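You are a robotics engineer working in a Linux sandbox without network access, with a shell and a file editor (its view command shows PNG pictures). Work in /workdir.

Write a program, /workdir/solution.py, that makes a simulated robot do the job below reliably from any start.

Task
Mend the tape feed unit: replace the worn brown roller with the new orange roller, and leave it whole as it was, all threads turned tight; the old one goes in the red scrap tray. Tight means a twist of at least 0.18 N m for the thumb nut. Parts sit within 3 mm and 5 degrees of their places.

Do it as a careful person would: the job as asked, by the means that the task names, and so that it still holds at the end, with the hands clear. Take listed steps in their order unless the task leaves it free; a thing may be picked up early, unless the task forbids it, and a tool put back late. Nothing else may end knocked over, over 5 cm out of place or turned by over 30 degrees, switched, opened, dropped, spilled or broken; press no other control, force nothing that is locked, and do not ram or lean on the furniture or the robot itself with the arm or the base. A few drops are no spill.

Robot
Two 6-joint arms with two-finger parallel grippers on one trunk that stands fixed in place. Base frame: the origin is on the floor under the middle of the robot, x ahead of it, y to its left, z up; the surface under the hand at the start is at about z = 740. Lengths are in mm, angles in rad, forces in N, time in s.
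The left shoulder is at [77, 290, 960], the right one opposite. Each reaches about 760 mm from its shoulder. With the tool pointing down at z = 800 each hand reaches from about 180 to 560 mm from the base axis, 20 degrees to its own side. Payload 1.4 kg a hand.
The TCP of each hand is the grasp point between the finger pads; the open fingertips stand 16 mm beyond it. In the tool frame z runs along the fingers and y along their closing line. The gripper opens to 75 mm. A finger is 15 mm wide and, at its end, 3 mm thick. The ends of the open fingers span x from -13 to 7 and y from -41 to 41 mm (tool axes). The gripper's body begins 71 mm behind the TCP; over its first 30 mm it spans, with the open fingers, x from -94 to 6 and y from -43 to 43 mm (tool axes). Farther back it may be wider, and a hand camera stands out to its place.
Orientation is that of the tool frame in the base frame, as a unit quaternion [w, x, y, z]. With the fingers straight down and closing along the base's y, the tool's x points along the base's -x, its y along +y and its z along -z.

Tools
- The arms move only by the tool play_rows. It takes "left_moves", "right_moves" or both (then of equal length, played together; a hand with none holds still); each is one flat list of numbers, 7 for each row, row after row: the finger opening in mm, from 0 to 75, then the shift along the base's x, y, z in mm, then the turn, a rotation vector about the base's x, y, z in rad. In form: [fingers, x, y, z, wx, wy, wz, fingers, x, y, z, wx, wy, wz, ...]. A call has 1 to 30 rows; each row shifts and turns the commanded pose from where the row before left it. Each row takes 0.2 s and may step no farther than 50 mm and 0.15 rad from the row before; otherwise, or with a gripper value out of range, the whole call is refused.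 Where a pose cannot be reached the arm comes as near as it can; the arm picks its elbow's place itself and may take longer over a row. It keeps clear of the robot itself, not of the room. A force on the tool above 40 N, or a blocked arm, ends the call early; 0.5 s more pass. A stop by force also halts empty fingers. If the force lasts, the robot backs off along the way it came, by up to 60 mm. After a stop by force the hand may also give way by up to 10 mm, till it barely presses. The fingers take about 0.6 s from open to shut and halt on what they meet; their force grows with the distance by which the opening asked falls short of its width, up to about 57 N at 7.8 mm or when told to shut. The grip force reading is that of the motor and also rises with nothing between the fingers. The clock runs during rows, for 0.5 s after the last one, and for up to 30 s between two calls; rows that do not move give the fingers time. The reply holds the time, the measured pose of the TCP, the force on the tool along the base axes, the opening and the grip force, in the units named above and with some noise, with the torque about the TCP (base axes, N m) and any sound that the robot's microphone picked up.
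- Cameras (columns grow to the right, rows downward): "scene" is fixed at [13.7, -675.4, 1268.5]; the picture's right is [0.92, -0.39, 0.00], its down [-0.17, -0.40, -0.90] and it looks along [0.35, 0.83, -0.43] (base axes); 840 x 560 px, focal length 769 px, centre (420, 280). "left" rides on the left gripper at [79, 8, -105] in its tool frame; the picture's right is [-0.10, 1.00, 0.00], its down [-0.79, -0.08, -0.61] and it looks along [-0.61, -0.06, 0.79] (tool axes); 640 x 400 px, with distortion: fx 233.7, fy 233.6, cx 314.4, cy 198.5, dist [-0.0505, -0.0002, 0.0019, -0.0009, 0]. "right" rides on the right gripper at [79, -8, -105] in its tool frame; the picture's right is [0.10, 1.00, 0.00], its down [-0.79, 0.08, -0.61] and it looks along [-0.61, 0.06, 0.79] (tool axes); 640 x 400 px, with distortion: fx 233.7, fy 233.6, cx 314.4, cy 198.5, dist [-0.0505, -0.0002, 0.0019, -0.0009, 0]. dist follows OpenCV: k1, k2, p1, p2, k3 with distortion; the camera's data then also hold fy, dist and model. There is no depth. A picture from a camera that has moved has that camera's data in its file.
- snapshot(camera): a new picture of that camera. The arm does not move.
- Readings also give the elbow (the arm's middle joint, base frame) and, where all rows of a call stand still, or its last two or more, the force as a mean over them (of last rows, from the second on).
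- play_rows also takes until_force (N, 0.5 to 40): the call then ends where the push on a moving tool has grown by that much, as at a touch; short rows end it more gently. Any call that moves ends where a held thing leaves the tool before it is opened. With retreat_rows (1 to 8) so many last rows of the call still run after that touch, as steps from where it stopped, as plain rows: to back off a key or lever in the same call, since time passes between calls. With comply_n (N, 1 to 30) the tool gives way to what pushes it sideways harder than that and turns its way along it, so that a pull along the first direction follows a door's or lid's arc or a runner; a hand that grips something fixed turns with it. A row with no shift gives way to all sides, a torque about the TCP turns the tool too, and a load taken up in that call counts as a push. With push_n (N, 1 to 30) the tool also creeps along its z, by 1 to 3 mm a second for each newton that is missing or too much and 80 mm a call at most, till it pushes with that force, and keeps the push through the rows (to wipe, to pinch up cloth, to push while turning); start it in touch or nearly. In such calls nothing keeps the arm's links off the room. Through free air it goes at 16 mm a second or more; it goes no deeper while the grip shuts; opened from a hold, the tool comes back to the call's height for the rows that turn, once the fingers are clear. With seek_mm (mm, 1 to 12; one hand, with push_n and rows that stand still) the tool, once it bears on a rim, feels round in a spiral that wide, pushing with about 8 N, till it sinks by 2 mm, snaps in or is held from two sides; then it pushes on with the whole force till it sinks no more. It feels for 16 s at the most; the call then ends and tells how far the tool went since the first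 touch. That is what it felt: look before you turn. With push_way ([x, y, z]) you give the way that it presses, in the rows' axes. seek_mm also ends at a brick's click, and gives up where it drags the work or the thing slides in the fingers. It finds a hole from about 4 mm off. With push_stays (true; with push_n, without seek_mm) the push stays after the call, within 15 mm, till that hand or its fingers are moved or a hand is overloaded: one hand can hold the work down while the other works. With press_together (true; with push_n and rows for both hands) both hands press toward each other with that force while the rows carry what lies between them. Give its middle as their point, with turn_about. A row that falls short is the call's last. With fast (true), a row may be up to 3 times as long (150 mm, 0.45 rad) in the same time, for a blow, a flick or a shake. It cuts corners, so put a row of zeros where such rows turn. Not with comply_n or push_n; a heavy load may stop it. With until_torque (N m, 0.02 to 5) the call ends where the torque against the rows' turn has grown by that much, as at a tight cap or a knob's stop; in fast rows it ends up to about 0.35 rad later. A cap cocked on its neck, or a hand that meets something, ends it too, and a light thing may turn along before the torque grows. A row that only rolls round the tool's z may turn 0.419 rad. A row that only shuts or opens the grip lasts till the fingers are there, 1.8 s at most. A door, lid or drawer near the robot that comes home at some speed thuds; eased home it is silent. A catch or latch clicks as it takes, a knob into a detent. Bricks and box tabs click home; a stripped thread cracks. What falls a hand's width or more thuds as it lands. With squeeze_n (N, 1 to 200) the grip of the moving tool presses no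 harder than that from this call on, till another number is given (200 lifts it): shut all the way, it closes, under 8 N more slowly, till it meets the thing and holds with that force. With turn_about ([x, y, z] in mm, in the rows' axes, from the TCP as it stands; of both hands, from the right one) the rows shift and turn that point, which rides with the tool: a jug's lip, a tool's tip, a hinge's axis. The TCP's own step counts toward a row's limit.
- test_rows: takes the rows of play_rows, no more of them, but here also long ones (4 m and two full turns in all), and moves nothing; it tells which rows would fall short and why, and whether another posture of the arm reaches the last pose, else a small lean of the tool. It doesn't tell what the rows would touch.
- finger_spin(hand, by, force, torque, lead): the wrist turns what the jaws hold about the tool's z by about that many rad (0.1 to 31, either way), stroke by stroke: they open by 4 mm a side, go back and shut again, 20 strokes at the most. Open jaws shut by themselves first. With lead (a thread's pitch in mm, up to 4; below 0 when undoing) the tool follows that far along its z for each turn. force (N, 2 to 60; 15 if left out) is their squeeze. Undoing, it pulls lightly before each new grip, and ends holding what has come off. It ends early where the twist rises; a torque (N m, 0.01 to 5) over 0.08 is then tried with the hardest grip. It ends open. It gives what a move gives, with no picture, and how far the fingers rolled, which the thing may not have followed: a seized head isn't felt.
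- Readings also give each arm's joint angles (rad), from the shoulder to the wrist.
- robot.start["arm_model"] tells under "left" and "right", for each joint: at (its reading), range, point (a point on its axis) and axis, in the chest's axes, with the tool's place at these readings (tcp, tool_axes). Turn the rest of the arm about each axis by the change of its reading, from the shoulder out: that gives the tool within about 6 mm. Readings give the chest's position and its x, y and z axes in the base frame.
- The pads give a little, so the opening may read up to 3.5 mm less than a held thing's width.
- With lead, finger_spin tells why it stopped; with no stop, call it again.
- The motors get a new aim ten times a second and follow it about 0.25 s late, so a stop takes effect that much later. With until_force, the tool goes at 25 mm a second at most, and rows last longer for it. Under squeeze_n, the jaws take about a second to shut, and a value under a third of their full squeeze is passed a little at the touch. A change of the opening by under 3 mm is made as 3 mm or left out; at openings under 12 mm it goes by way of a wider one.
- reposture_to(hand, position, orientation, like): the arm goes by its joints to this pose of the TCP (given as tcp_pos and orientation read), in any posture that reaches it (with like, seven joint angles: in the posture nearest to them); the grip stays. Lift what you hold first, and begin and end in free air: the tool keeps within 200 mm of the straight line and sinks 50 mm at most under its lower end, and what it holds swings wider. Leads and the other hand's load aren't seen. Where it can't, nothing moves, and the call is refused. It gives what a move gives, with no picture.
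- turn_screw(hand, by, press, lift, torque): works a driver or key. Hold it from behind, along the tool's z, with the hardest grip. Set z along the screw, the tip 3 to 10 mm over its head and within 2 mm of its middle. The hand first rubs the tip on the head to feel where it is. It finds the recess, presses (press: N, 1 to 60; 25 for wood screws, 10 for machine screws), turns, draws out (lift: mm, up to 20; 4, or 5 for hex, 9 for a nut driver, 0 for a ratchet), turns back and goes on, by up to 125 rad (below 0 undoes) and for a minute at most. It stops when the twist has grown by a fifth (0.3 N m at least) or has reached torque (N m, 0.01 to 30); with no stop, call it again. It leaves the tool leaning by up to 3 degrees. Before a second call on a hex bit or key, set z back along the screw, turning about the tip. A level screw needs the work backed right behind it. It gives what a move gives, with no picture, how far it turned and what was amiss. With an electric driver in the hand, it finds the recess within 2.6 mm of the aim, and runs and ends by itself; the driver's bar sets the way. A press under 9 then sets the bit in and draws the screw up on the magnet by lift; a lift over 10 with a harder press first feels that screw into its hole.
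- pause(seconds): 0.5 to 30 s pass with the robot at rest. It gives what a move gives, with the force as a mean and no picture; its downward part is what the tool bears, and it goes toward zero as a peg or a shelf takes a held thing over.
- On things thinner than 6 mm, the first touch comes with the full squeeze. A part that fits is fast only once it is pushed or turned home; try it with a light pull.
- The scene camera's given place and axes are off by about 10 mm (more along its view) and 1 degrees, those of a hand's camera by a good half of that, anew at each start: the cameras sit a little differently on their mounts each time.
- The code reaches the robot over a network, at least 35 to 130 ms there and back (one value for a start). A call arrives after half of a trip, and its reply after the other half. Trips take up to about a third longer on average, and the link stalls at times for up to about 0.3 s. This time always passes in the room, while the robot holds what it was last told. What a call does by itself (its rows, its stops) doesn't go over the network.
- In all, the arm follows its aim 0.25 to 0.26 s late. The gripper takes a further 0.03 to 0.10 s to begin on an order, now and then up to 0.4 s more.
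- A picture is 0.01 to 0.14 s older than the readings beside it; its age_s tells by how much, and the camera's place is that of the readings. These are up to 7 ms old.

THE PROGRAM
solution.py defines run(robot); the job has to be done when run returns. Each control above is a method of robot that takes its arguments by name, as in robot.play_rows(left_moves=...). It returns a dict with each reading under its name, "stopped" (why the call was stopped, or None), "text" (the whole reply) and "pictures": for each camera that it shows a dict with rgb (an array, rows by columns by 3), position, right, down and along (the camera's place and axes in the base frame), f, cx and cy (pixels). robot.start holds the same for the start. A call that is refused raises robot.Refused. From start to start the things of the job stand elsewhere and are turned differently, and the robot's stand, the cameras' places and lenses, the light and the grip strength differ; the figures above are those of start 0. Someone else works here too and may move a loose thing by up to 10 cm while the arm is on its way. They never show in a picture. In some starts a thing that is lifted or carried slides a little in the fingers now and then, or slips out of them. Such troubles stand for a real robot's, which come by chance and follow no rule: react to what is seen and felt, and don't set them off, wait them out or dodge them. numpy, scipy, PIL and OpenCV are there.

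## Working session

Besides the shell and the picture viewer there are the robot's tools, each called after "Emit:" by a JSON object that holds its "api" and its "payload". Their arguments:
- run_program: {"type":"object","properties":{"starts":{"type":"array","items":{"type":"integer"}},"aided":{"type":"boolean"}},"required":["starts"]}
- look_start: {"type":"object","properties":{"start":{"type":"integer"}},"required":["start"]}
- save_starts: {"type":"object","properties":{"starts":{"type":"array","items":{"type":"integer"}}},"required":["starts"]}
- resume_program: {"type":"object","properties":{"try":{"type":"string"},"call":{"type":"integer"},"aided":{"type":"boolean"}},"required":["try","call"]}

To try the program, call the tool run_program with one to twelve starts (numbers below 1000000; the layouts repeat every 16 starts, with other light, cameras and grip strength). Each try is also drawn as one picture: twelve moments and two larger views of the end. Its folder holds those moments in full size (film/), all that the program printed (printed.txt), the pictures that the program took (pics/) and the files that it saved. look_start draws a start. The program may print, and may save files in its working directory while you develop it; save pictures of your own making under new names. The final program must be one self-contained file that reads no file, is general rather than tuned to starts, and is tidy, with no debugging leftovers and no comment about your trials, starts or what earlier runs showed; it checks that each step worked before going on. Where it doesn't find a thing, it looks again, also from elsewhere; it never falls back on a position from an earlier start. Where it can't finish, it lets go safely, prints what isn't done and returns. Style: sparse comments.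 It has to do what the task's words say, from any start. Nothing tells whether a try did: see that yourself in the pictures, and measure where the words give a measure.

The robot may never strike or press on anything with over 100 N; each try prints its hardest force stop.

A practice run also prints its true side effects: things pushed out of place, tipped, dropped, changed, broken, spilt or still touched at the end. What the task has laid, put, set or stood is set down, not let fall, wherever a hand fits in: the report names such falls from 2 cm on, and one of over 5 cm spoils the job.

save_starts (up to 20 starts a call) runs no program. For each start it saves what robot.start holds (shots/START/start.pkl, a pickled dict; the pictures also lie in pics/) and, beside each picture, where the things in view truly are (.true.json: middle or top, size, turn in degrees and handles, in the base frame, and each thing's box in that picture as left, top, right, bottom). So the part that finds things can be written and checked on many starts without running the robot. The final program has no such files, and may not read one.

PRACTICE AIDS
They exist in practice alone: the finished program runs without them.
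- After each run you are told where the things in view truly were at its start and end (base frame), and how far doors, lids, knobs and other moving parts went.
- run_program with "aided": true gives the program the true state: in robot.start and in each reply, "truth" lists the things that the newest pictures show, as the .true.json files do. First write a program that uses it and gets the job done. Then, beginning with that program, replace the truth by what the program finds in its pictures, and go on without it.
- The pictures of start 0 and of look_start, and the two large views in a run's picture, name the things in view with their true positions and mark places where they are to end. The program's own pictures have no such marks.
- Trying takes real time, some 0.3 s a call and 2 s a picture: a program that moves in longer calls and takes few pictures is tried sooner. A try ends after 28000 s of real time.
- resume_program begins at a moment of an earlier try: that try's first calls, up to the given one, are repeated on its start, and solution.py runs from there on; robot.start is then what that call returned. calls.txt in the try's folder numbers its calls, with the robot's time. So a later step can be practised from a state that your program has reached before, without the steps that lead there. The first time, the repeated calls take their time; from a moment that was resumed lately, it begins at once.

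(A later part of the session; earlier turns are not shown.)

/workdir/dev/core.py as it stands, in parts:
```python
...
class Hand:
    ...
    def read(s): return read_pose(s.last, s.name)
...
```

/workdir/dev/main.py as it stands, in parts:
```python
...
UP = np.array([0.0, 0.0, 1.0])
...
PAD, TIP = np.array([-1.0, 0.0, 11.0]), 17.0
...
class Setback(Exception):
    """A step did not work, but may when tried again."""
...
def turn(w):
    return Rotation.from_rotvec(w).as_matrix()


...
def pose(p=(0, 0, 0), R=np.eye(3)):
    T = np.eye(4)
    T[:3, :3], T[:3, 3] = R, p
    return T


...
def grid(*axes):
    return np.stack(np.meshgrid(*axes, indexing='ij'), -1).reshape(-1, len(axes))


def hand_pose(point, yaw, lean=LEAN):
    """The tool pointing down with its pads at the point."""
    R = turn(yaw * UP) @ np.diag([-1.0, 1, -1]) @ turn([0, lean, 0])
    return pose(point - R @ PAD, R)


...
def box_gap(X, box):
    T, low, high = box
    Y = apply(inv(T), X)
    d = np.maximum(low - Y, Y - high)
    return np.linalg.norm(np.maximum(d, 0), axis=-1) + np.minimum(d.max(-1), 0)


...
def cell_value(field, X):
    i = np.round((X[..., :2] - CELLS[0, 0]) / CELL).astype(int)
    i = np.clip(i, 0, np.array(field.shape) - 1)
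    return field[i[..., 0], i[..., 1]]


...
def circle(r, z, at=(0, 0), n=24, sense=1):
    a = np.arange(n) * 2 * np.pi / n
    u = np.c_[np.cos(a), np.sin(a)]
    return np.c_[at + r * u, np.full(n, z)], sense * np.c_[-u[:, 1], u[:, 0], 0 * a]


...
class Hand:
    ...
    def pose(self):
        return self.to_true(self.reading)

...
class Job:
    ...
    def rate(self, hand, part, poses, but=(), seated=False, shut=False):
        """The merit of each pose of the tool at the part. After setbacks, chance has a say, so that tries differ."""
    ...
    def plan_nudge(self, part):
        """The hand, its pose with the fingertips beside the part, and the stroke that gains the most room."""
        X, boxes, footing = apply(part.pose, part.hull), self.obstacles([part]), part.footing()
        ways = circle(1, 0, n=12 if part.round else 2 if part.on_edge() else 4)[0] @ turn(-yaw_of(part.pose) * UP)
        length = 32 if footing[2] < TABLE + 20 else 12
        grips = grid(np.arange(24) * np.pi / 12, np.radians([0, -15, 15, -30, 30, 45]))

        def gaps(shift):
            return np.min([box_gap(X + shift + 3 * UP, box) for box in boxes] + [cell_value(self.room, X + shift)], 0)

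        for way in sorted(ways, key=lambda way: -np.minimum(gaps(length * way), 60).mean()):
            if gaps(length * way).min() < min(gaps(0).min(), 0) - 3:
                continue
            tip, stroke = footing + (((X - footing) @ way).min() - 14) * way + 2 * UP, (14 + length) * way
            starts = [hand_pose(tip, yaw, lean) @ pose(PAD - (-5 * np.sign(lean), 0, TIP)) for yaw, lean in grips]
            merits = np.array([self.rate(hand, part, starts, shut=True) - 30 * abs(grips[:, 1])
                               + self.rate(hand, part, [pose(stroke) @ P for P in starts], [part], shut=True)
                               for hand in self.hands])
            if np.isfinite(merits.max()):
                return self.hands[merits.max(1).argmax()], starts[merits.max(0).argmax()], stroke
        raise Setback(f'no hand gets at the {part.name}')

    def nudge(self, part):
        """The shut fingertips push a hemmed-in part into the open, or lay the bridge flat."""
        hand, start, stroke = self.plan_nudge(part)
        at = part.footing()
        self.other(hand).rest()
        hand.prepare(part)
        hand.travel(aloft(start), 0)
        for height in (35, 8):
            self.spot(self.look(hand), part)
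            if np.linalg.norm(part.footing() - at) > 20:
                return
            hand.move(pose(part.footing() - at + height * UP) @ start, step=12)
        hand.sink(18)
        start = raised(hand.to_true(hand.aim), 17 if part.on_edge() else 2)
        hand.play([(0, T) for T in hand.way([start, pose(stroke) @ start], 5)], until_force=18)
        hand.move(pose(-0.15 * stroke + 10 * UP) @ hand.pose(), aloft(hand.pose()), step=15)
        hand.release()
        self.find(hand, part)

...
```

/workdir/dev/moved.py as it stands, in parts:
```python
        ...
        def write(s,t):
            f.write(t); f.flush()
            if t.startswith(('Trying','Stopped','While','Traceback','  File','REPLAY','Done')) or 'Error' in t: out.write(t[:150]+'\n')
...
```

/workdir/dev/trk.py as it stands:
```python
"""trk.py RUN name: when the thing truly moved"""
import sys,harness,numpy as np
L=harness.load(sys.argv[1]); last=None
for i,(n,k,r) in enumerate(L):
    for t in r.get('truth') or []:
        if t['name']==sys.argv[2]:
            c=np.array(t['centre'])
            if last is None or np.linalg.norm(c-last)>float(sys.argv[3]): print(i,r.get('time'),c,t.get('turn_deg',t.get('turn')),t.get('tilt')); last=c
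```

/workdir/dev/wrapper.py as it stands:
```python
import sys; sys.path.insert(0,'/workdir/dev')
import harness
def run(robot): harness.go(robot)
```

```bash
cd /workdir/dev; python - <<'EOF'
s=open('main.py').read()
old=s[s.index("        grips = grid(np.arange(24) * np.pi / 12, np.radians([0, -15, 15, -30, 30, 45]))"):s.index("    def nudge(self, part):")]
new='''        slants = np.vstack([(0, 0, 0), circle(0.35, 0, n=8)[0], circle(0.65, 0, n=8)[0]])
        turns = [turn(slant) @ hand_pose(UP, yaw, 0)[:3, :3] for slant in slants for yaw in np.arange(12) * np.pi / 6]

        def gaps(shift):
            return np.min([box_gap(X + shift + 3 * UP, box) for box in boxes] + [cell_value(self.room, X + shift)], 0)

        for way in sorted(ways, key=lambda way: -np.minimum(gaps(length * way), 60).mean()):
            if gaps(length * way).min() < min(gaps(0).min(), 0) - 3:
                continue
            tip, stroke = footing + (((X - footing) @ way).min() - 14) * way + 2 * UP, (14 + length) * way
            starts = [pose(tip - TIP * R[:, 2], R) for R in turns]
            merits = np.array([self.rate(hand, part, starts, shut=True) - [60 * P[2, 2] for P in starts]
                               + self.rate(hand, part, [pose(stroke) @ P for P in starts], [part], shut=True)
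                               for hand in self.hands])
            if np.isfinite(merits.max()):
                return self.hands[merits.max(1).argmax()], starts[merits.max(0).argmax()], stroke
        raise Setback(f'no hand gets at the {part.name}')

'''
s=s.replace(old,new); open('main.py','w').write(s)
EOF
time python t55.py 025_start80
```

```text
bridge -58 0 0 nudge left [ 0. 46.  0.] yaw -90 lean 20 0.8s
bridge -58 20 0 nudge left [ 0. 46.  0.] yaw -90 lean 20 0.9s
bridge -58 -40 0 nudge right [ -0. -46.   0.] yaw 90 lean 20 0.8s
bridge -62 0 0.08 nudge right [-4. 46.  0.] yaw 90 lean 20 0.8s
bridge 58 0 0 nudge right [ 0. 46.  0.] yaw -88 lean 20 0.5s
bridge 0 122 1.57 grip 0.1s
bridge 0 -122 1.57 grip 0.1s
bridge -175 120 0 nudge left [ -0. -46.   0.] yaw -96 lean 37 0.9s
bridge -165 120 0 nudge left [46.  0.  0.] yaw 96 lean 37 0.5s
bridge -185 0 0 nudge left [ -0. -46.   0.] yaw -96 lean 37 0.8s
bridge -160 -50 0.5 grip 0.1s
edge -75 120 nudge left [-35.  30.   0.] yaw 60 lean 0 0.3s
edge -50 0 NONE 0.3s
edge -160 0 nudge left [-46.   0.   0.] yaw 96 lean 37 0.7s
thumb nut -56.6 0 nudge left [ 0. 46.  0.] yaw -90 lean 20 2.3s
thumb nut 56.6 0 NONE 2.6s
thumb nut 24.6 97.6 NONE 2.5s
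thumb nut -24.6 -97.6 grip 0.1s
thumb nut -195 0 nudge right [ 0. 46.  0.] yaw 96 lean 37 2.2s
thumb nut on plate 0 38 grip 0.2s
thumb nut on plate 25 20 grip 0.1s
thumb nut on plate -20 62 grip 0.1s
orange roller -59.8 0 nudge left [ 0. 46.  0.] yaw -90 lean 20 2.2s
orange roller 59.8 0 grip 0.1s
orange roller 27.8 100.8 NONE 2.5s
orange roller -27.8 -100.8 NONE 2.5s
orange roller -195 0 nudge right [ 0. 46.  0.] yaw 96 lean 37 2.3s
orange roller on plate 0 38 grip 0.2s
orange roller on plate 25 20 grip 0.1s
orange roller on plate -20 62 grip 0.1s
real	0m29.514s
user	0m28.267s
sys	0m0.438s
```

```bash
cd /workdir/dev; python - <<'EOF'
s=open('main.py').read()
s=s.replace("for way in sorted(ways, key=lambda way: -np.minimum(gaps(length * way), 60).mean()):",
"for way in sorted(ways, key=lambda way: -np.minimum([gaps(k * length * way) for k in (1, 2, 3)], 60).mean()):")
open('main.py','w').write(s)
EOF
awk 'length>120{print FILENAME": "FNR": "length}' main.py; python t55.py 025_start80 | cut -c1-90; cat ../solution.py
```

```text
bridge -58 0 0 nudge left [ 0. 46.  0.] yaw -90 lean 20 0.9s
bridge -58 20 0 nudge left [ 0. 46.  0.] yaw -90 lean 20 0.8s
bridge -58 -40 0 nudge right [ -0. -46.   0.] yaw 90 lean 20 0.8s
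bridge -62 0 0.08 nudge right [-4. 46.  0.] yaw 90 lean 20 0.9s
bridge 58 0 0 nudge right [ 0. 46.  0.] yaw -88 lean 20 0.5s
bridge 0 122 1.57 grip 0.2s
bridge 0 -122 1.57 grip 0.2s
bridge -175 120 0 nudge left [ -0. -46.   0.] yaw -96 lean 37 1.0s
bridge -165 120 0 nudge left [46.  0.  0.] yaw 96 lean 37 0.5s
bridge -185 0 0 nudge left [ -0. -46.   0.] yaw -96 lean 37 0.9s
bridge -160 -50 0.5 grip 0.2s
edge -75 120 nudge left [-35.  30.   0.] yaw 60 lean 0 0.4s
edge -50 0 NONE 0.4s
edge -160 0 nudge left [-46.   0.   0.] yaw 96 lean 37 0.8s
thumb nut -56.6 0 nudge left [ 0. 46.  0.] yaw -90 lean 20 2.2s
thumb nut 56.6 0 NONE 2.5s
thumb nut 24.6 97.6 NONE 2.5s
thumb nut -24.6 -97.6 grip 0.1s
thumb nut -195 0 nudge left [ -0. -46.   0.] yaw -96 lean 37 2.2s
thumb nut on plate 0 38 grip 0.2s
thumb nut on plate 25 20 grip 0.1s
thumb nut on plate -20 62 grip 0.1s
orange roller -59.8 0 nudge left [ 0. 46.  0.] yaw -90 lean 20 2.3s
orange roller 59.8 0 grip 0.1s
orange roller 27.8 100.8 NONE 2.5s
orange roller -27.8 -100.8 NONE 2.6s
orange roller -195 0 nudge left [ -0. -46.   0.] yaw -96 lean 37 2.2s
orange roller on plate 0 38 grip 0.2s
orange roller on plate 25 20 grip 0.1s
orange roller on plate -20 62 grip 0.1s
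import sys; sys.path.insert(0,'/workdir/dev')
import moved
def run(robot): moved.pick(robot,[('025_start69',109),('034_start112',182),('025_start67',119)],stop_after=4 if robot.start['time']<200 else 1)
```

Emit:
{"api": "resume_program", "payload": {"try": "034_start112", "call": 182, "aided": true}}

```text
start 112: the program ran to its end; ended at 348 s after 58 calls; force stops 0; side effects: none; picture: runs/037_start112/film.png
truly, at the start (base frame, mm): blue pinch roller middle [367.0, -53.0, 794.0], turned -90.0 degrees; orange roller middle [273.0, 4.0, 751.0], turned 21.0 degrees; bearing bridge middle [367.0, -37.0, 814.0], turned -90.0 degrees; thumb nut middle [367.0, 25.0, 826.0], turned -90.0 degrees; thumb nut middle [367.0, -99.0, 826.0], turned -90.0 degrees; worn brown roller middle [367.0, -20.0, 791.0], turned -90.0 degrees; red scrap tray inside top [417.0, 263.0, 744.0], turned -87.0 degrees; red scrap tray middle [417.0, 263.0, 757.0], turned -87.0 degrees; leaflet middle [566.0, -109.0, 873.0], turned -94.0 degrees
truly, at the end (base frame, mm): blue pinch roller middle [367.0, -53.0, 794.0], turned -90.0 degrees; orange roller middle [367.0, -20.0, 791.0], turned 20.0 degrees; bearing bridge middle [367.0, -37.0, 814.0], turned -90.0 degrees; thumb nut middle [306.0, 99.0, 748.0], turned -65.0 degrees; thumb nut middle [265.0, -85.0, 748.0], turned 61.0 degrees; worn brown roller middle [418.0, 265.0, 755.0], turned -91.0 degrees; red scrap tray inside top [417.0, 263.0, 744.0], turned -87.0 degrees; red scrap tray middle [417.0, 263.0, 757.0], turned -87.0 degrees; leaflet middle [566.0, -109.0, 873.0], turned -94.0 degrees
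case 034_start112 182
Done: find the unit, the new roller and the tray.
Done: take the first thumb nut off.
Done: take the second thumb nut off.
Done: take the bridge off.
Done: tell which roller is the worn one.
Done: put the worn roller in the scrap tray.
Done: put the orange roller on.
Trying again: resumed.
Done: put the bridge back.
Stopped, because probe over. Not done: screw the first thumb nut tight; screw the second thumb nut tight.
```

```bash
cd /workdir; cut -c1-200 runs/037_start112/details.txt | sed -n 8,60p
```

```text
Trying again: resumed.
#182 285.3 l release<recover pad [212.4 127.7 863.3] yaw -90 F [ 0.4 -1.2 -0.3] tq -0.03 g 40.7  
#183 286.0 l move<recover pad [212.3 127.7 863.6] yaw -90 F [ 0.1  0.2 -1.7] tq 0.04 g 40.7  
#184 288.2 l move<travel pad [212.9  37.8 863.8] yaw -90 F [-4.7  6.4 -0.7] tq 0.01 g 6.8  
#185 look nudge<shift<fetch unit 0.91(0.88)/1.00 sighted True shift [-6.3  7.5 -1.6] [ 0.2 -0.2  1.6]
     spot bridge True [16] brid 1.00(0.96)/0.75 brid 1.00(0.96)/0.71 brid 1.00(0.92)/0.71 [-165.1  125.2  -39.7] err [-0.1 -0.3  0.3] tilt 0/0
#186 290.9 l move<travel pad [171.8  95.8 865.3] yaw -96 F [ 3.5 -2.6  0. ] tq 0.05 g 0.0  
#187 look nudge<shift<fetch  sighted False shift [-6.3  7.5 -1.6] [ 0.2 -0.2  1.6]
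     spot bridge True [16] brid 1.00(0.96)/0.75 brid 1.00(0.96)/0.75 brid 1.00(0.94)/0.75 [-162.   124.6  -42.3] err [ 3.  -0.9 -2.3] tilt 0/0
#188 293.4 l move<nudge pad [174.9  95.3 779.8] yaw -96 F [-1.2 -0.5  3.2] tq 0.05 g 0.0  
#189 look nudge<shift<fetch  sighted False shift [-6.3  7.5 -1.6] [ 0.2 -0.2  1.6]
     spot bridge True [16] brid 1.00(0.96)/1.00 brid 1.00(0.96)/1.00 brid 1.00(0.96)/1.00 [-163.3  124.4  -42.9] err [ 1.7 -1.1 -2.9] tilt 0/0
#190 294.9 l move<nudge pad [174.8  94.6 752.8] yaw -96 F [-0.9 -0.5  2.9] tq 0.05 g 0.0  
#191 295.7 l sink<nudge pad [174.7  95.3 749.9] yaw -97 F [-0.5 -0.3  1.8] tq 0.05 g 0.0  
#192 296.4 l sink<nudge pad [174.6  94.9 747. ] yaw -97 F [-0.2 -0.3  1.8] tq 0.01 g 0.0  
#193 297.2 l sink<nudge pad [174.2  94.6 745.5] yaw -97 F [0.1 0.7 7.8] tq 0.01 g 0.0  
#194 297.9 l sink<nudge pad [173.7  94.5 745.2] yaw -96 F [ 2.   2.6 14.6] tq -0.09 g 0.0  
#195 298.7 l sink<nudge pad [173.8  94.6 745.8] yaw -97 F [ 4.5 -0.4  5.9] tq 0.01 g 0.0  
#196 301.4 l nudge<shift pad [213.5  95.6 748.7] yaw -96 F [-4.5  0.8  2.5] tq 0.01 g 0.0  
#197 304.0 l move<nudge pad [211.9  95.8 863.5] yaw -96 F [ 1.5 -0.8 -3.2] tq 0.01 g 0.0  
#198 305.1 l release<nudge pad [211.9  95.6 863.6] yaw -96 F [ 0.   0.6 -1. ] tq 0.0 g 41.2  
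#199 look find<nudge<shift  sighted False shift [-6.3  7.5 -1.6] [ 0.2 -0.2  1.6]
     spot bridge False [18] brid 0.64(0.62)/0.78 brid 0.57(0.57)/0.80 brid 0.40(0.36)/1.00  
#200 310.4 l move<travel pad [239.5  93.1 921.1] yaw -1 F [-1.8  2.9 -1.1] tq -0.03 g 41.2  
#201 look find<nudge<shift  sighted False shift [-6.3  7.5 -1.6] [ 0.2 -0.2  1.6]
     spot bridge True [16] brid 1.00(0.96)/1.00 brid 1.00(0.96)/1.00 brid 1.00(0.95)/1.00 [-130.6  131.2  -41.9] err [ 3.4  4.7 -1.9] tilt 0/0
#202 313.9 l move<travel pad [232.7  98.4 866.1] yaw -92 F [-1.5  2.8  0.6] tq 0.02 g 41.2  
#203 look find<close_in<pick  sighted False shift [-6.3  7.5 -1.6] [ 0.2 -0.2  1.6]
     spot bridge True [16] brid 1.00(0.96)/0.94 brid 1.00(0.96)/1.00 brid 1.00(0.95)/0.94 [-129.4  126.9  -42.1] err [ 4.6  0.4 -2.1] tilt 0/0
#204 315.4 l move<travel pad [234.4  95.9 772.7] yaw -92 F [-1.4 -0.4  2.3] tq 0.07 g 41.2  
#205 look close_in<pick<fetch  sighted False shift [-6.3  7.5 -1.6] [ 0.2 -0.2  1.6]
     spot bridge True [16] brid 1.00(0.96)/1.00 brid 1.00(0.96)/1.00 brid 1.00(0.96)/1.00 [-131.3  126.1  -41.7] err [ 2.7 -0.4 -1.7] tilt 0/0
#206 316.9 l move<close_in pad [232.1  93.  753.7] yaw -93 F [0.5 0.4 1.9] tq -0.05 g 41.2  
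#207 318.1 l move<close_in pad [229.7  94.7 746.6] yaw -93 F [1.9 0.1 2.6] tq -0.04 g 41.2  
#208 320.0 l shut<pick pad [229.7  94.7 746.3] yaw -92 F [-0.1 -0.2  0.1] tq 0.0 g 25.7  
#209 321.7 l move<pick pad [227.5  96.4 863.5] yaw -92 F [-1.8  1.7 -3.1] tq -0.05 g 25.7  
#210 323.3 l move<travel pad [277.3 -32.2 865.9] yaw -90 F [-2.8  5.  -1. ] tq -0.07 g 25.7  
#211 look offers<put_on brid 0.98(0.93)/0.80 unit 1.00(0.98)/0.53 sighted True shift [-6.1 10.2 -2.6] [0.1 0.6 1. ] grasp [-0.6 -0.1  2.4] [ -47.8   -0.5 -173.4] load [-85.7  -0.1  77. ] -1.1 err [-0.
#212 324.8 l move<travel pad [361.8 -28.5 864.6] yaw -89 F [-0.7  1.3 -0.6] tq 0.05 g 25.7  
#213 look look_at_unit<offers<put_on brid 0.77(0.73)/0.80 brid 0.77(0.73)/0.80 unit 0.99(0.99)/0.51 sighted True shift [-5.8  9.7 -1.4] [0.1 0.6 1.1] grasp [-0.7 -0.1  2.6] [ -47.6   -0.5 -173.5] load
#214 327.1 l move<line_up pad [361.9 -29.8 840.4] yaw -89 F [0.3 0.9 0.6] tq 0.03 g 25.7  
#215 look look_at_unit<line_up<offers brid 0.78(0.74)/0.80 brid 0.78(0.74)/0.80 unit 0.96(0.95)/0.52 sighted True shift [-6.3  9.1 -1.2] [0.3 0.4 1.1] grasp [-0.8 -0.1  2.8] [ -47.5   -0.5 -173.5] loa
#216 328.6 l move<line_up pad [361.  -28.2 838.3] yaw -90 F [ 1.8 -2.   0.6] tq 0.04 g 25.7  
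#217 look look_at_unit<line_up<offers brid 0.83(0.79)/0.80 brid 0.83(0.79)/0.80 unit 0.95(0.93)/0.56 sighted True shift [-7.6  8.  -2. ] [0.5 0.2 1. ] grasp [-0.9 -0.1  3. ] [ -47.4   -0.5 -173.6] loa
#218 330.0 l move<line_up pad [362.5 -30.3 840.8] yaw -90 F [-0.5  0.7  2.2] tq 0.03 g 25.7  
#219 look look_at_unit<line_up<offers brid 0.78(0.74)/0.80 brid 0.78(0.74)/0.80 unit 0.98(0.97)/0.51 sighted True shift [-7.7  8.3 -1. ] [0.4 0.3 0.8] grasp [-0.8 -0.1  2.8] [ -47.5   -0.6 -173.6] loa
#220 331.5 l move<line_up pad [361.2 -29.7 839.4] yaw -90 F [-1.1  1.3  0.9] tq 0.03 g 25.7  
#221 look look_at_unit<line_up<offers brid 0.80(0.76)/0.80 brid 0.80(0.76)/0.80 unit 0.98(0.97)/0.51 sighted True shift [-8.2  7.4 -1.4] [0.4 0.3 0.7] grasp [-0.8 -0.1  2.8] [ -47.5   -0.6 -173.5] loa
#222 333.0 l move<line_up pad [359.8 -29.2 838.1] yaw -90 F [ 3.  -4.2 -0.2] tq -0.01 g 25.7  
#223 look look_at_unit<line_up<offers brid 0.81(0.77)/0.80 brid 0.81(0.77)/0.80 unit 0.96(0.95)/0.54 sighted True shift [-8.6  7.2 -1.9] [0.5 0.3 0.7] grasp [-0.8 -0.   2.7] [ -47.6   -0.6 -173.5] loa
#224 334.7 l move<line_up pad [360.7 -30.  840.9] yaw -90 F [ 1.8 -2.  -0.2] tq 0.0 g 25.7  
#225 look look_at_unit<line_up<offers brid 0.80(0.76)/0.81 brid 0.80(0.76)/0.81 unit 0.96(0.95)/0.52 sighted True shift [-7.7  8.2 -1.6] [0.3 0.4 0.8] grasp [-0.8 -0.1  2.8] [ -47.5   -0.6 -173.5] loa
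#226 335.7 l sink<put_on pad [361.7 -29.8 837.3] yaw -90 F [-2.2  2.7  1.8] tq 0.02 g 25.7  
```

View /workdir/runs/037_start112/film.png

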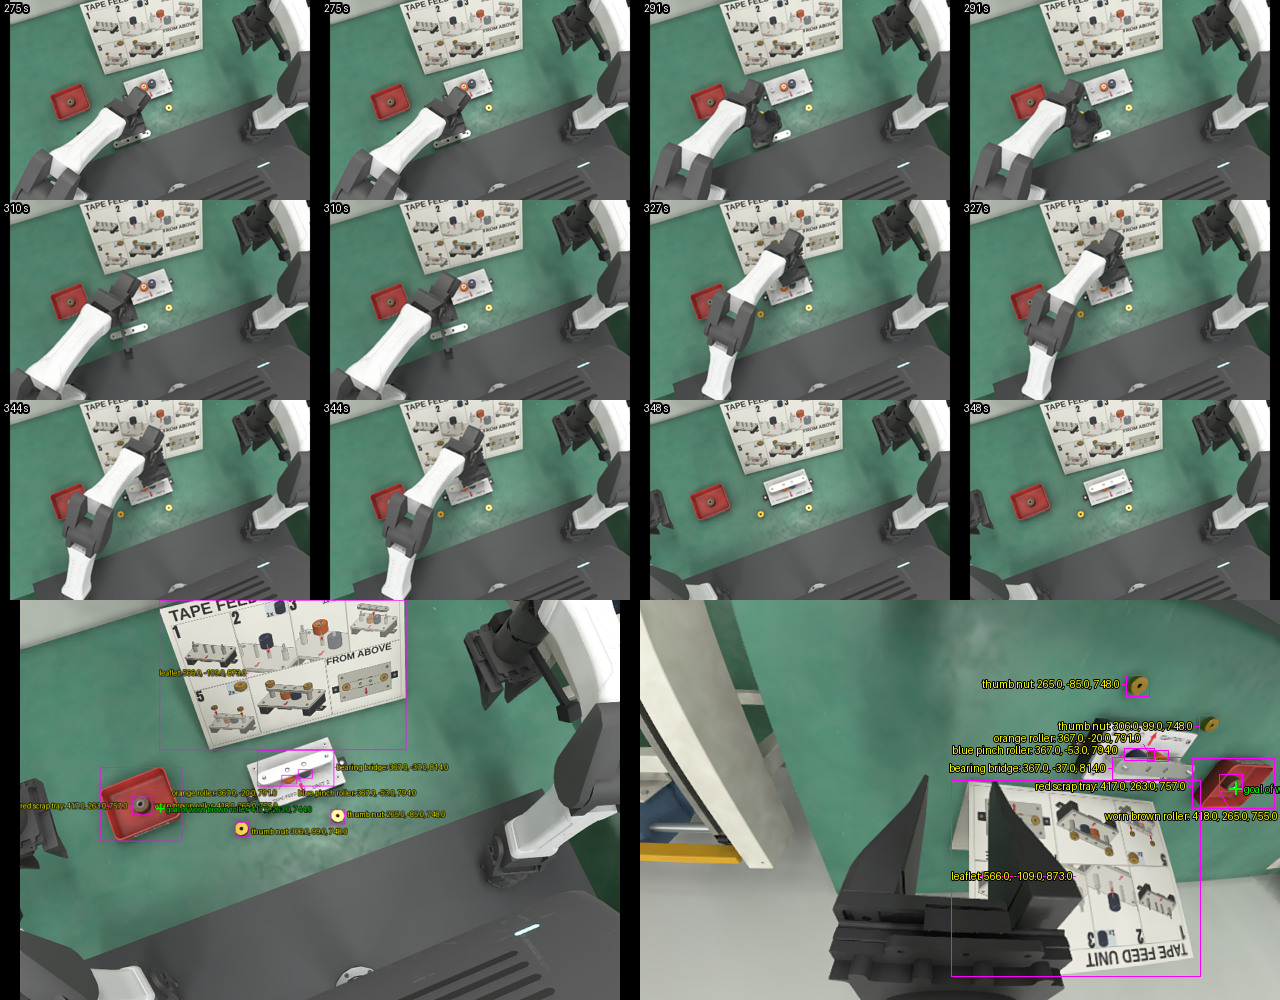

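Emit:
{"api": "resume_program", "payload": {"try": "025_start69", "call": 109, "aided": true}}

```text
start 69: the program ran to its end; ended at 280 s after 68 calls; force stops 0; side effects: none; picture: runs/038_start69/film.png
truly, at the start (base frame, mm): blue pinch roller middle [367.0, -103.0, 794.0], turned -90.0 degrees; orange roller middle [273.0, -149.0, 751.0], turned 33.0 degrees; bearing bridge middle [367.0, -87.0, 814.0], turned -90.0 degrees; thumb nut middle [367.0, -25.0, 826.0], turned -90.0 degrees; thumb nut middle [367.0, -149.0, 826.0], turned -90.0 degrees; worn brown roller middle [367.0, -70.0, 791.0], turned -90.0 degrees; red scrap tray inside top [417.0, 213.0, 744.0], turned -87.0 degrees; red scrap tray middle [417.0, 213.0, 757.0], turned -87.0 degrees; leaflet middle [684.0, -154.0, 873.0], turned -78.0 degrees
truly, at the end (base frame, mm): blue pinch roller middle [367.0, -103.0, 794.0], turned -90.0 degrees; orange roller middle [367.0, -70.0, 791.0], turned 32.0 degrees; bearing bridge middle [291.0, 35.0, 753.0], turned -131.0 degrees; thumb nut middle [261.0, -41.0, 748.0], turned 52.0 degrees; thumb nut middle [337.0, -237.0, 748.0], turned 169.0 degrees; worn brown roller middle [413.0, 215.0, 755.0], turned -89.0 degrees; red scrap tray inside top [417.0, 213.0, 744.0], turned -87.0 degrees; red scrap tray middle [417.0, 213.0, 757.0], turned -87.0 degrees
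case 025_start69 109
Done: find the unit, the new roller and the tray.
Done: take the first thumb nut off.
Done: take the second thumb nut off.
Trying again: resumed.
Done: take the bridge off.
Done: tell which roller is the worn one.
Done: put the worn roller in the scrap tray.
Done: put the orange roller on.
Stopped, because probe over. Not done: put the bridge back; screw the first thumb nut tight; screw the second thumb nut tight.
```

Emit:
{"api": "resume_program", "payload": {"try": "025_start67", "call": 119, "aided": true}}

```text
start 67: the program ran to its end; ended at 259 s after 23 calls; force stops 0; side effects: none; picture: runs/039_start67/film.png
truly, at the start (base frame, mm): blue pinch roller middle [367.0, -103.0, 794.0], turned -90.0 degrees; orange roller middle [237.0, -138.0, 751.0], turned 128.0 degrees; bearing bridge middle [367.0, -87.0, 814.0], turned -90.0 degrees; thumb nut middle [367.0, -25.0, 826.0], turned -90.0 degrees; thumb nut middle [367.0, -149.0, 826.0], turned -90.0 degrees; worn brown roller middle [367.0, -70.0, 791.0], turned -90.0 degrees; red scrap tray inside top [417.0, 213.0, 744.0], turned -87.0 degrees; red scrap tray middle [417.0, 213.0, 757.0], turned -87.0 degrees; leaflet middle [648.0, -213.0, 873.0], turned -97.0 degrees
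truly, at the end (base frame, mm): blue pinch roller middle [367.0, -103.0, 794.0], turned -90.0 degrees; orange roller middle [237.0, -138.0, 751.0], turned 128.0 degrees; bearing bridge middle [308.0, 107.0, 744.0], turned -90.0 degrees; thumb nut middle [264.0, -42.0, 748.0], turned -107.0 degrees; thumb nut middle [282.0, -235.0, 748.0], turned -47.0 degrees; worn brown roller middle [420.0, 209.0, 755.0], turned -90.0 degrees; red scrap tray inside top [417.0, 213.0, 744.0], turned -87.0 degrees; red scrap tray middle [417.0, 213.0, 757.0], turned -87.0 degrees; leaflet middle [648.0, -213.0, 873.0], turned -97.0 degrees
case 025_start67 119
Done: find the unit, the new roller and the tray.
Done: take the first thumb nut off.
Done: take the second thumb nut off.
Done: take the bridge off.
Done: tell which roller is the worn one.
Trying again: resumed.
Done: put the worn roller in the scrap tray.
Stopped, because probe over. Not done: put the orange roller on; put the bridge back; screw the first thumb nut tight; screw the second thumb nut tigh
```

```bash
cd /workdir; sed -i 's/stop_after=4 if/stop_after=5 if/' solution.py; cat solution.py
```

```text
import sys; sys.path.insert(0,'/workdir/dev')
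import moved
def run(robot): moved.pick(robot,[('025_start69',109),('034_start112',182),('025_start67',119)],stop_after=5 if robot.start['time']<200 else 1)
```

Emit:
{"api": "resume_program", "payload": {"try": "025_start69", "call": 109, "aided": true}}

```text
start 69: the program ran to its end; ended at 336 s after 119 calls; force stops 0; side effects: none; picture: runs/040_start69/film.png
truly, at the start (base frame, mm): blue pinch roller middle [367.0, -103.0, 794.0], turned -90.0 degrees; orange roller middle [273.0, -149.0, 751.0], turned 33.0 degrees; bearing bridge middle [367.0, -87.0, 814.0], turned -90.0 degrees; thumb nut middle [367.0, -25.0, 826.0], turned -90.0 degrees; thumb nut middle [367.0, -149.0, 826.0], turned -90.0 degrees; worn brown roller middle [367.0, -70.0, 791.0], turned -90.0 degrees; red scrap tray inside top [417.0, 213.0, 744.0], turned -87.0 degrees; red scrap tray middle [417.0, 213.0, 757.0], turned -87.0 degrees; leaflet middle [684.0, -154.0, 873.0], turned -78.0 degrees
truly, at the end (base frame, mm): blue pinch roller middle [367.0, -103.0, 794.0], turned -90.0 degrees; orange roller middle [367.0, -70.0, 791.0], turned 32.0 degrees; bearing bridge middle [367.0, -87.0, 814.0], turned 90.0 degrees; thumb nut middle [261.0, -41.0, 748.0], turned 52.0 degrees; thumb nut middle [337.0, -237.0, 748.0], turned 169.0 degrees; worn brown roller middle [412.0, 215.0, 755.0], turned -89.0 degrees; red scrap tray inside top [417.0, 213.0, 744.0], turned -87.0 degrees; red scrap tray middle [417.0, 213.0, 757.0], turned -87.0 degrees
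case 025_start69 109
Done: find the unit, the new roller and the tray.
Done: take the first thumb nut off.
Done: take the second thumb nut off.
Trying again: resumed.
Done: take the bridge off.
Done: tell which roller is the worn one.
Done: put the worn roller in the scrap tray.
Done: put the orange roller on.
Done: put the bridge back.
Stopped, because probe over. Not done: screw the first thumb nut tight; screw the second thumb nut tight.
```

```bash
cd /workdir; grep -n "nudge" runs/040_start69/details.txt | cut -c1-170 | head -30; grep -n "spot bridge" runs/040_start69/details.txt | cut -c1-170; python dev/trk.py 040_start69 "bearing bridge" 3
```

```text
89:#179 look nudge<shift<fetch unit 0.97(0.94)/1.00 sighted True shift [-0.   1.7 -1.2] [-1.1  1.1  3.9]
91:#180 282.3 l move<nudge pad [302.6  19.4 785.8] yaw -119 F [0.3 0.5 2. ] tq 0.01 g 0.0  
92:#181 look nudge<shift<fetch unit 0.82(0.78)/0.86 unit 0.84(0.81)/0.86 sighted True shift [-0.9  2.4 -1.5] [-0.6  0.2  4.4]
94:#182 284.7 l move<nudge pad [305.   19.7 755.9] yaw -120 F [-2.2  1.6  1.8] tq 0.05 g 0.0  
95:#183 285.4 l sink<nudge pad [304.1  20.5 753.3] yaw -120 F [-0.2 -0.8  1.6] tq 0.01 g 0.0  
96:#184 286.2 l sink<nudge pad [304.   20.2 751.7] yaw -120 F [-1.7  1.6  1.6] tq 0.04 g 0.0  
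97:#185 286.9 l sink<nudge pad [304.9  20.  748.5] yaw -120 F [-1.3  0.7  1.9] tq 0.03 g 0.0  
98:#186 287.7 l sink<nudge pad [304.4  20.2 747.1] yaw -120 F [-0.3 -0.7  5.5] tq 0.02 g 0.0  
99:#187 288.4 l sink<nudge pad [303.9  19.6 747.4] yaw -120 F [-0.2 -0.5  2.2] tq -0.01 g 0.0  
100:#188 291.8 l nudge<shift pad [268.8  49.9 762.1] yaw -120 F [ 3.1 -3.  -1.8] tq -0.03 g 0.0  
101:#189 294.0 l move<nudge pad [268.3  48.8 863.7] yaw -120 F [ 1.1 -1.8 -1.4] tq 0.02 g 0.0  
102:#190 295.1 l release<nudge pad [267.9  48.4 863.9] yaw -120 F [ 3.  -3.  -0.4] tq 0.0 g 40.6  
103:#191 look find<nudge<shift unit 0.88(0.74)/1.00 sighted True shift [ 6.8  5.1 -2.8] [-1.9  2.4  3.8]
8:     spot bridge False [6] brid 1.00(0.99)/0.48 brid 1.00(0.99)/0.52 brid 0.00(0.00)/0.00  
12:     spot bridge False   
15:     spot bridge False [6] brid 1.00(0.99)/0.46 brid 1.00(0.99)/0.54 brid 0.00(0.00)/0.00  
18:     spot bridge True [8] brid 1.00(0.99)/1.00 brid 0.75(0.74)/0.75 brid 0.40(0.35)/0.67 [-80.3 123.6 -26.9] err [-1.3 -0.6  0.1] tilt 90/90
21:     spot bridge False [15] brid 1.00(0.99)/0.42 brid 1.00(0.99)/0.48 brid 0.42(0.41)/1.00  
90:     spot bridge False [6] brid 0.83(0.82)/0.58 brid 0.77(0.76)/0.52 brid 0.52(0.52)/1.00  
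93:     spot bridge False [12] brid 0.86(0.85)/0.56 brid 0.81(0.80)/0.52 brid 0.68(0.64)/0.69  
104:     spot bridge True [16] brid 1.00(0.96)/1.00 brid 1.00(0.96)/1.00 brid 1.00(0.95)/1.00 [-85.4 130.2 -42.2] err [ 0.6 -0.3 -2.2] tilt 0/180
107:     spot bridge True [16] brid 1.00(0.96)/0.86 brid 1.00(0.96)/0.94 brid 1.00(0.96)/0.86 [-86.5 130.4 -39.4] err [-0.5 -0.1  0.6] tilt 0/180
110:     spot bridge True [16] brid 1.00(0.96)/1.00 brid 1.00(0.96)/1.00 brid 1.00(0.96)/1.00 [-85.5 130.3 -39.9] err [ 0.5 -0.2  0.1] tilt 0/180
0 192.7 [291.  35. 753.] None 90
79 291.8 [281.  44. 744.] None 180
90 308.8 [279.  44. 859.] None 180
91 313.1 [280. -82. 860.] None 178
93 314.6 [368. -86. 860.] None 180
95 316.7 [365. -86. 837.] None 179
97 318.2 [366. -86. 833.] None 179
99 319.9 [368. -88. 838.] None 179
101 321.2 [367. -86. 833.] None 179
103 322.7 [368. -87. 836.] None 179
107 325.1 [367. -87. 828.] None 179
109 326.6 [367. -87. 822.] None 179
110 327.3 [367. -87. 817.] None 179
```

View /workdir/runs/040_start69/film.png

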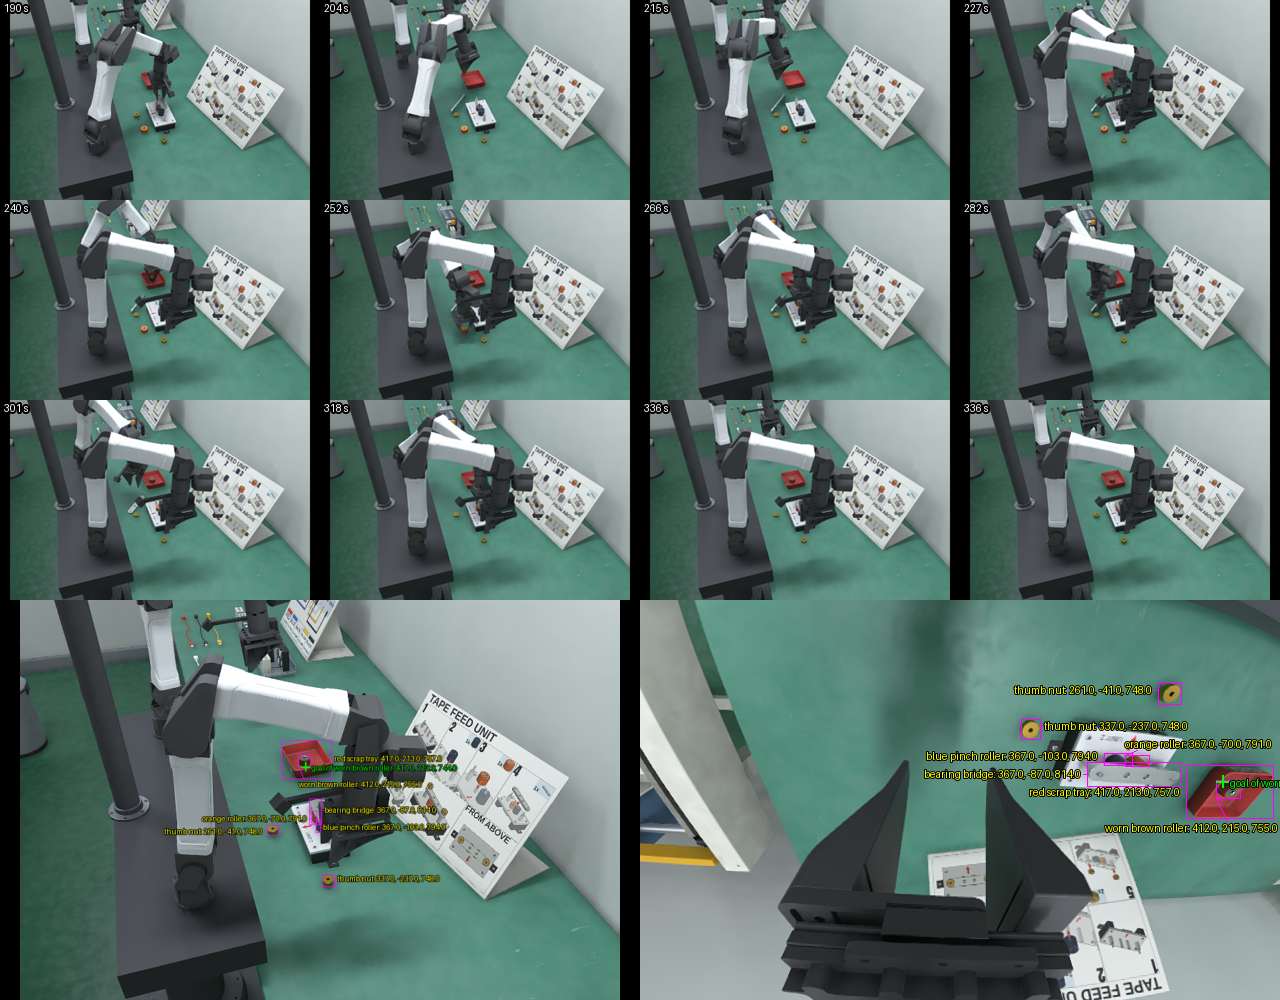

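```bash
cd /workdir; cp dev/wrapper.py solution.py; cp dev/main.py dev/main_041.py
```

```text
(no output)
```

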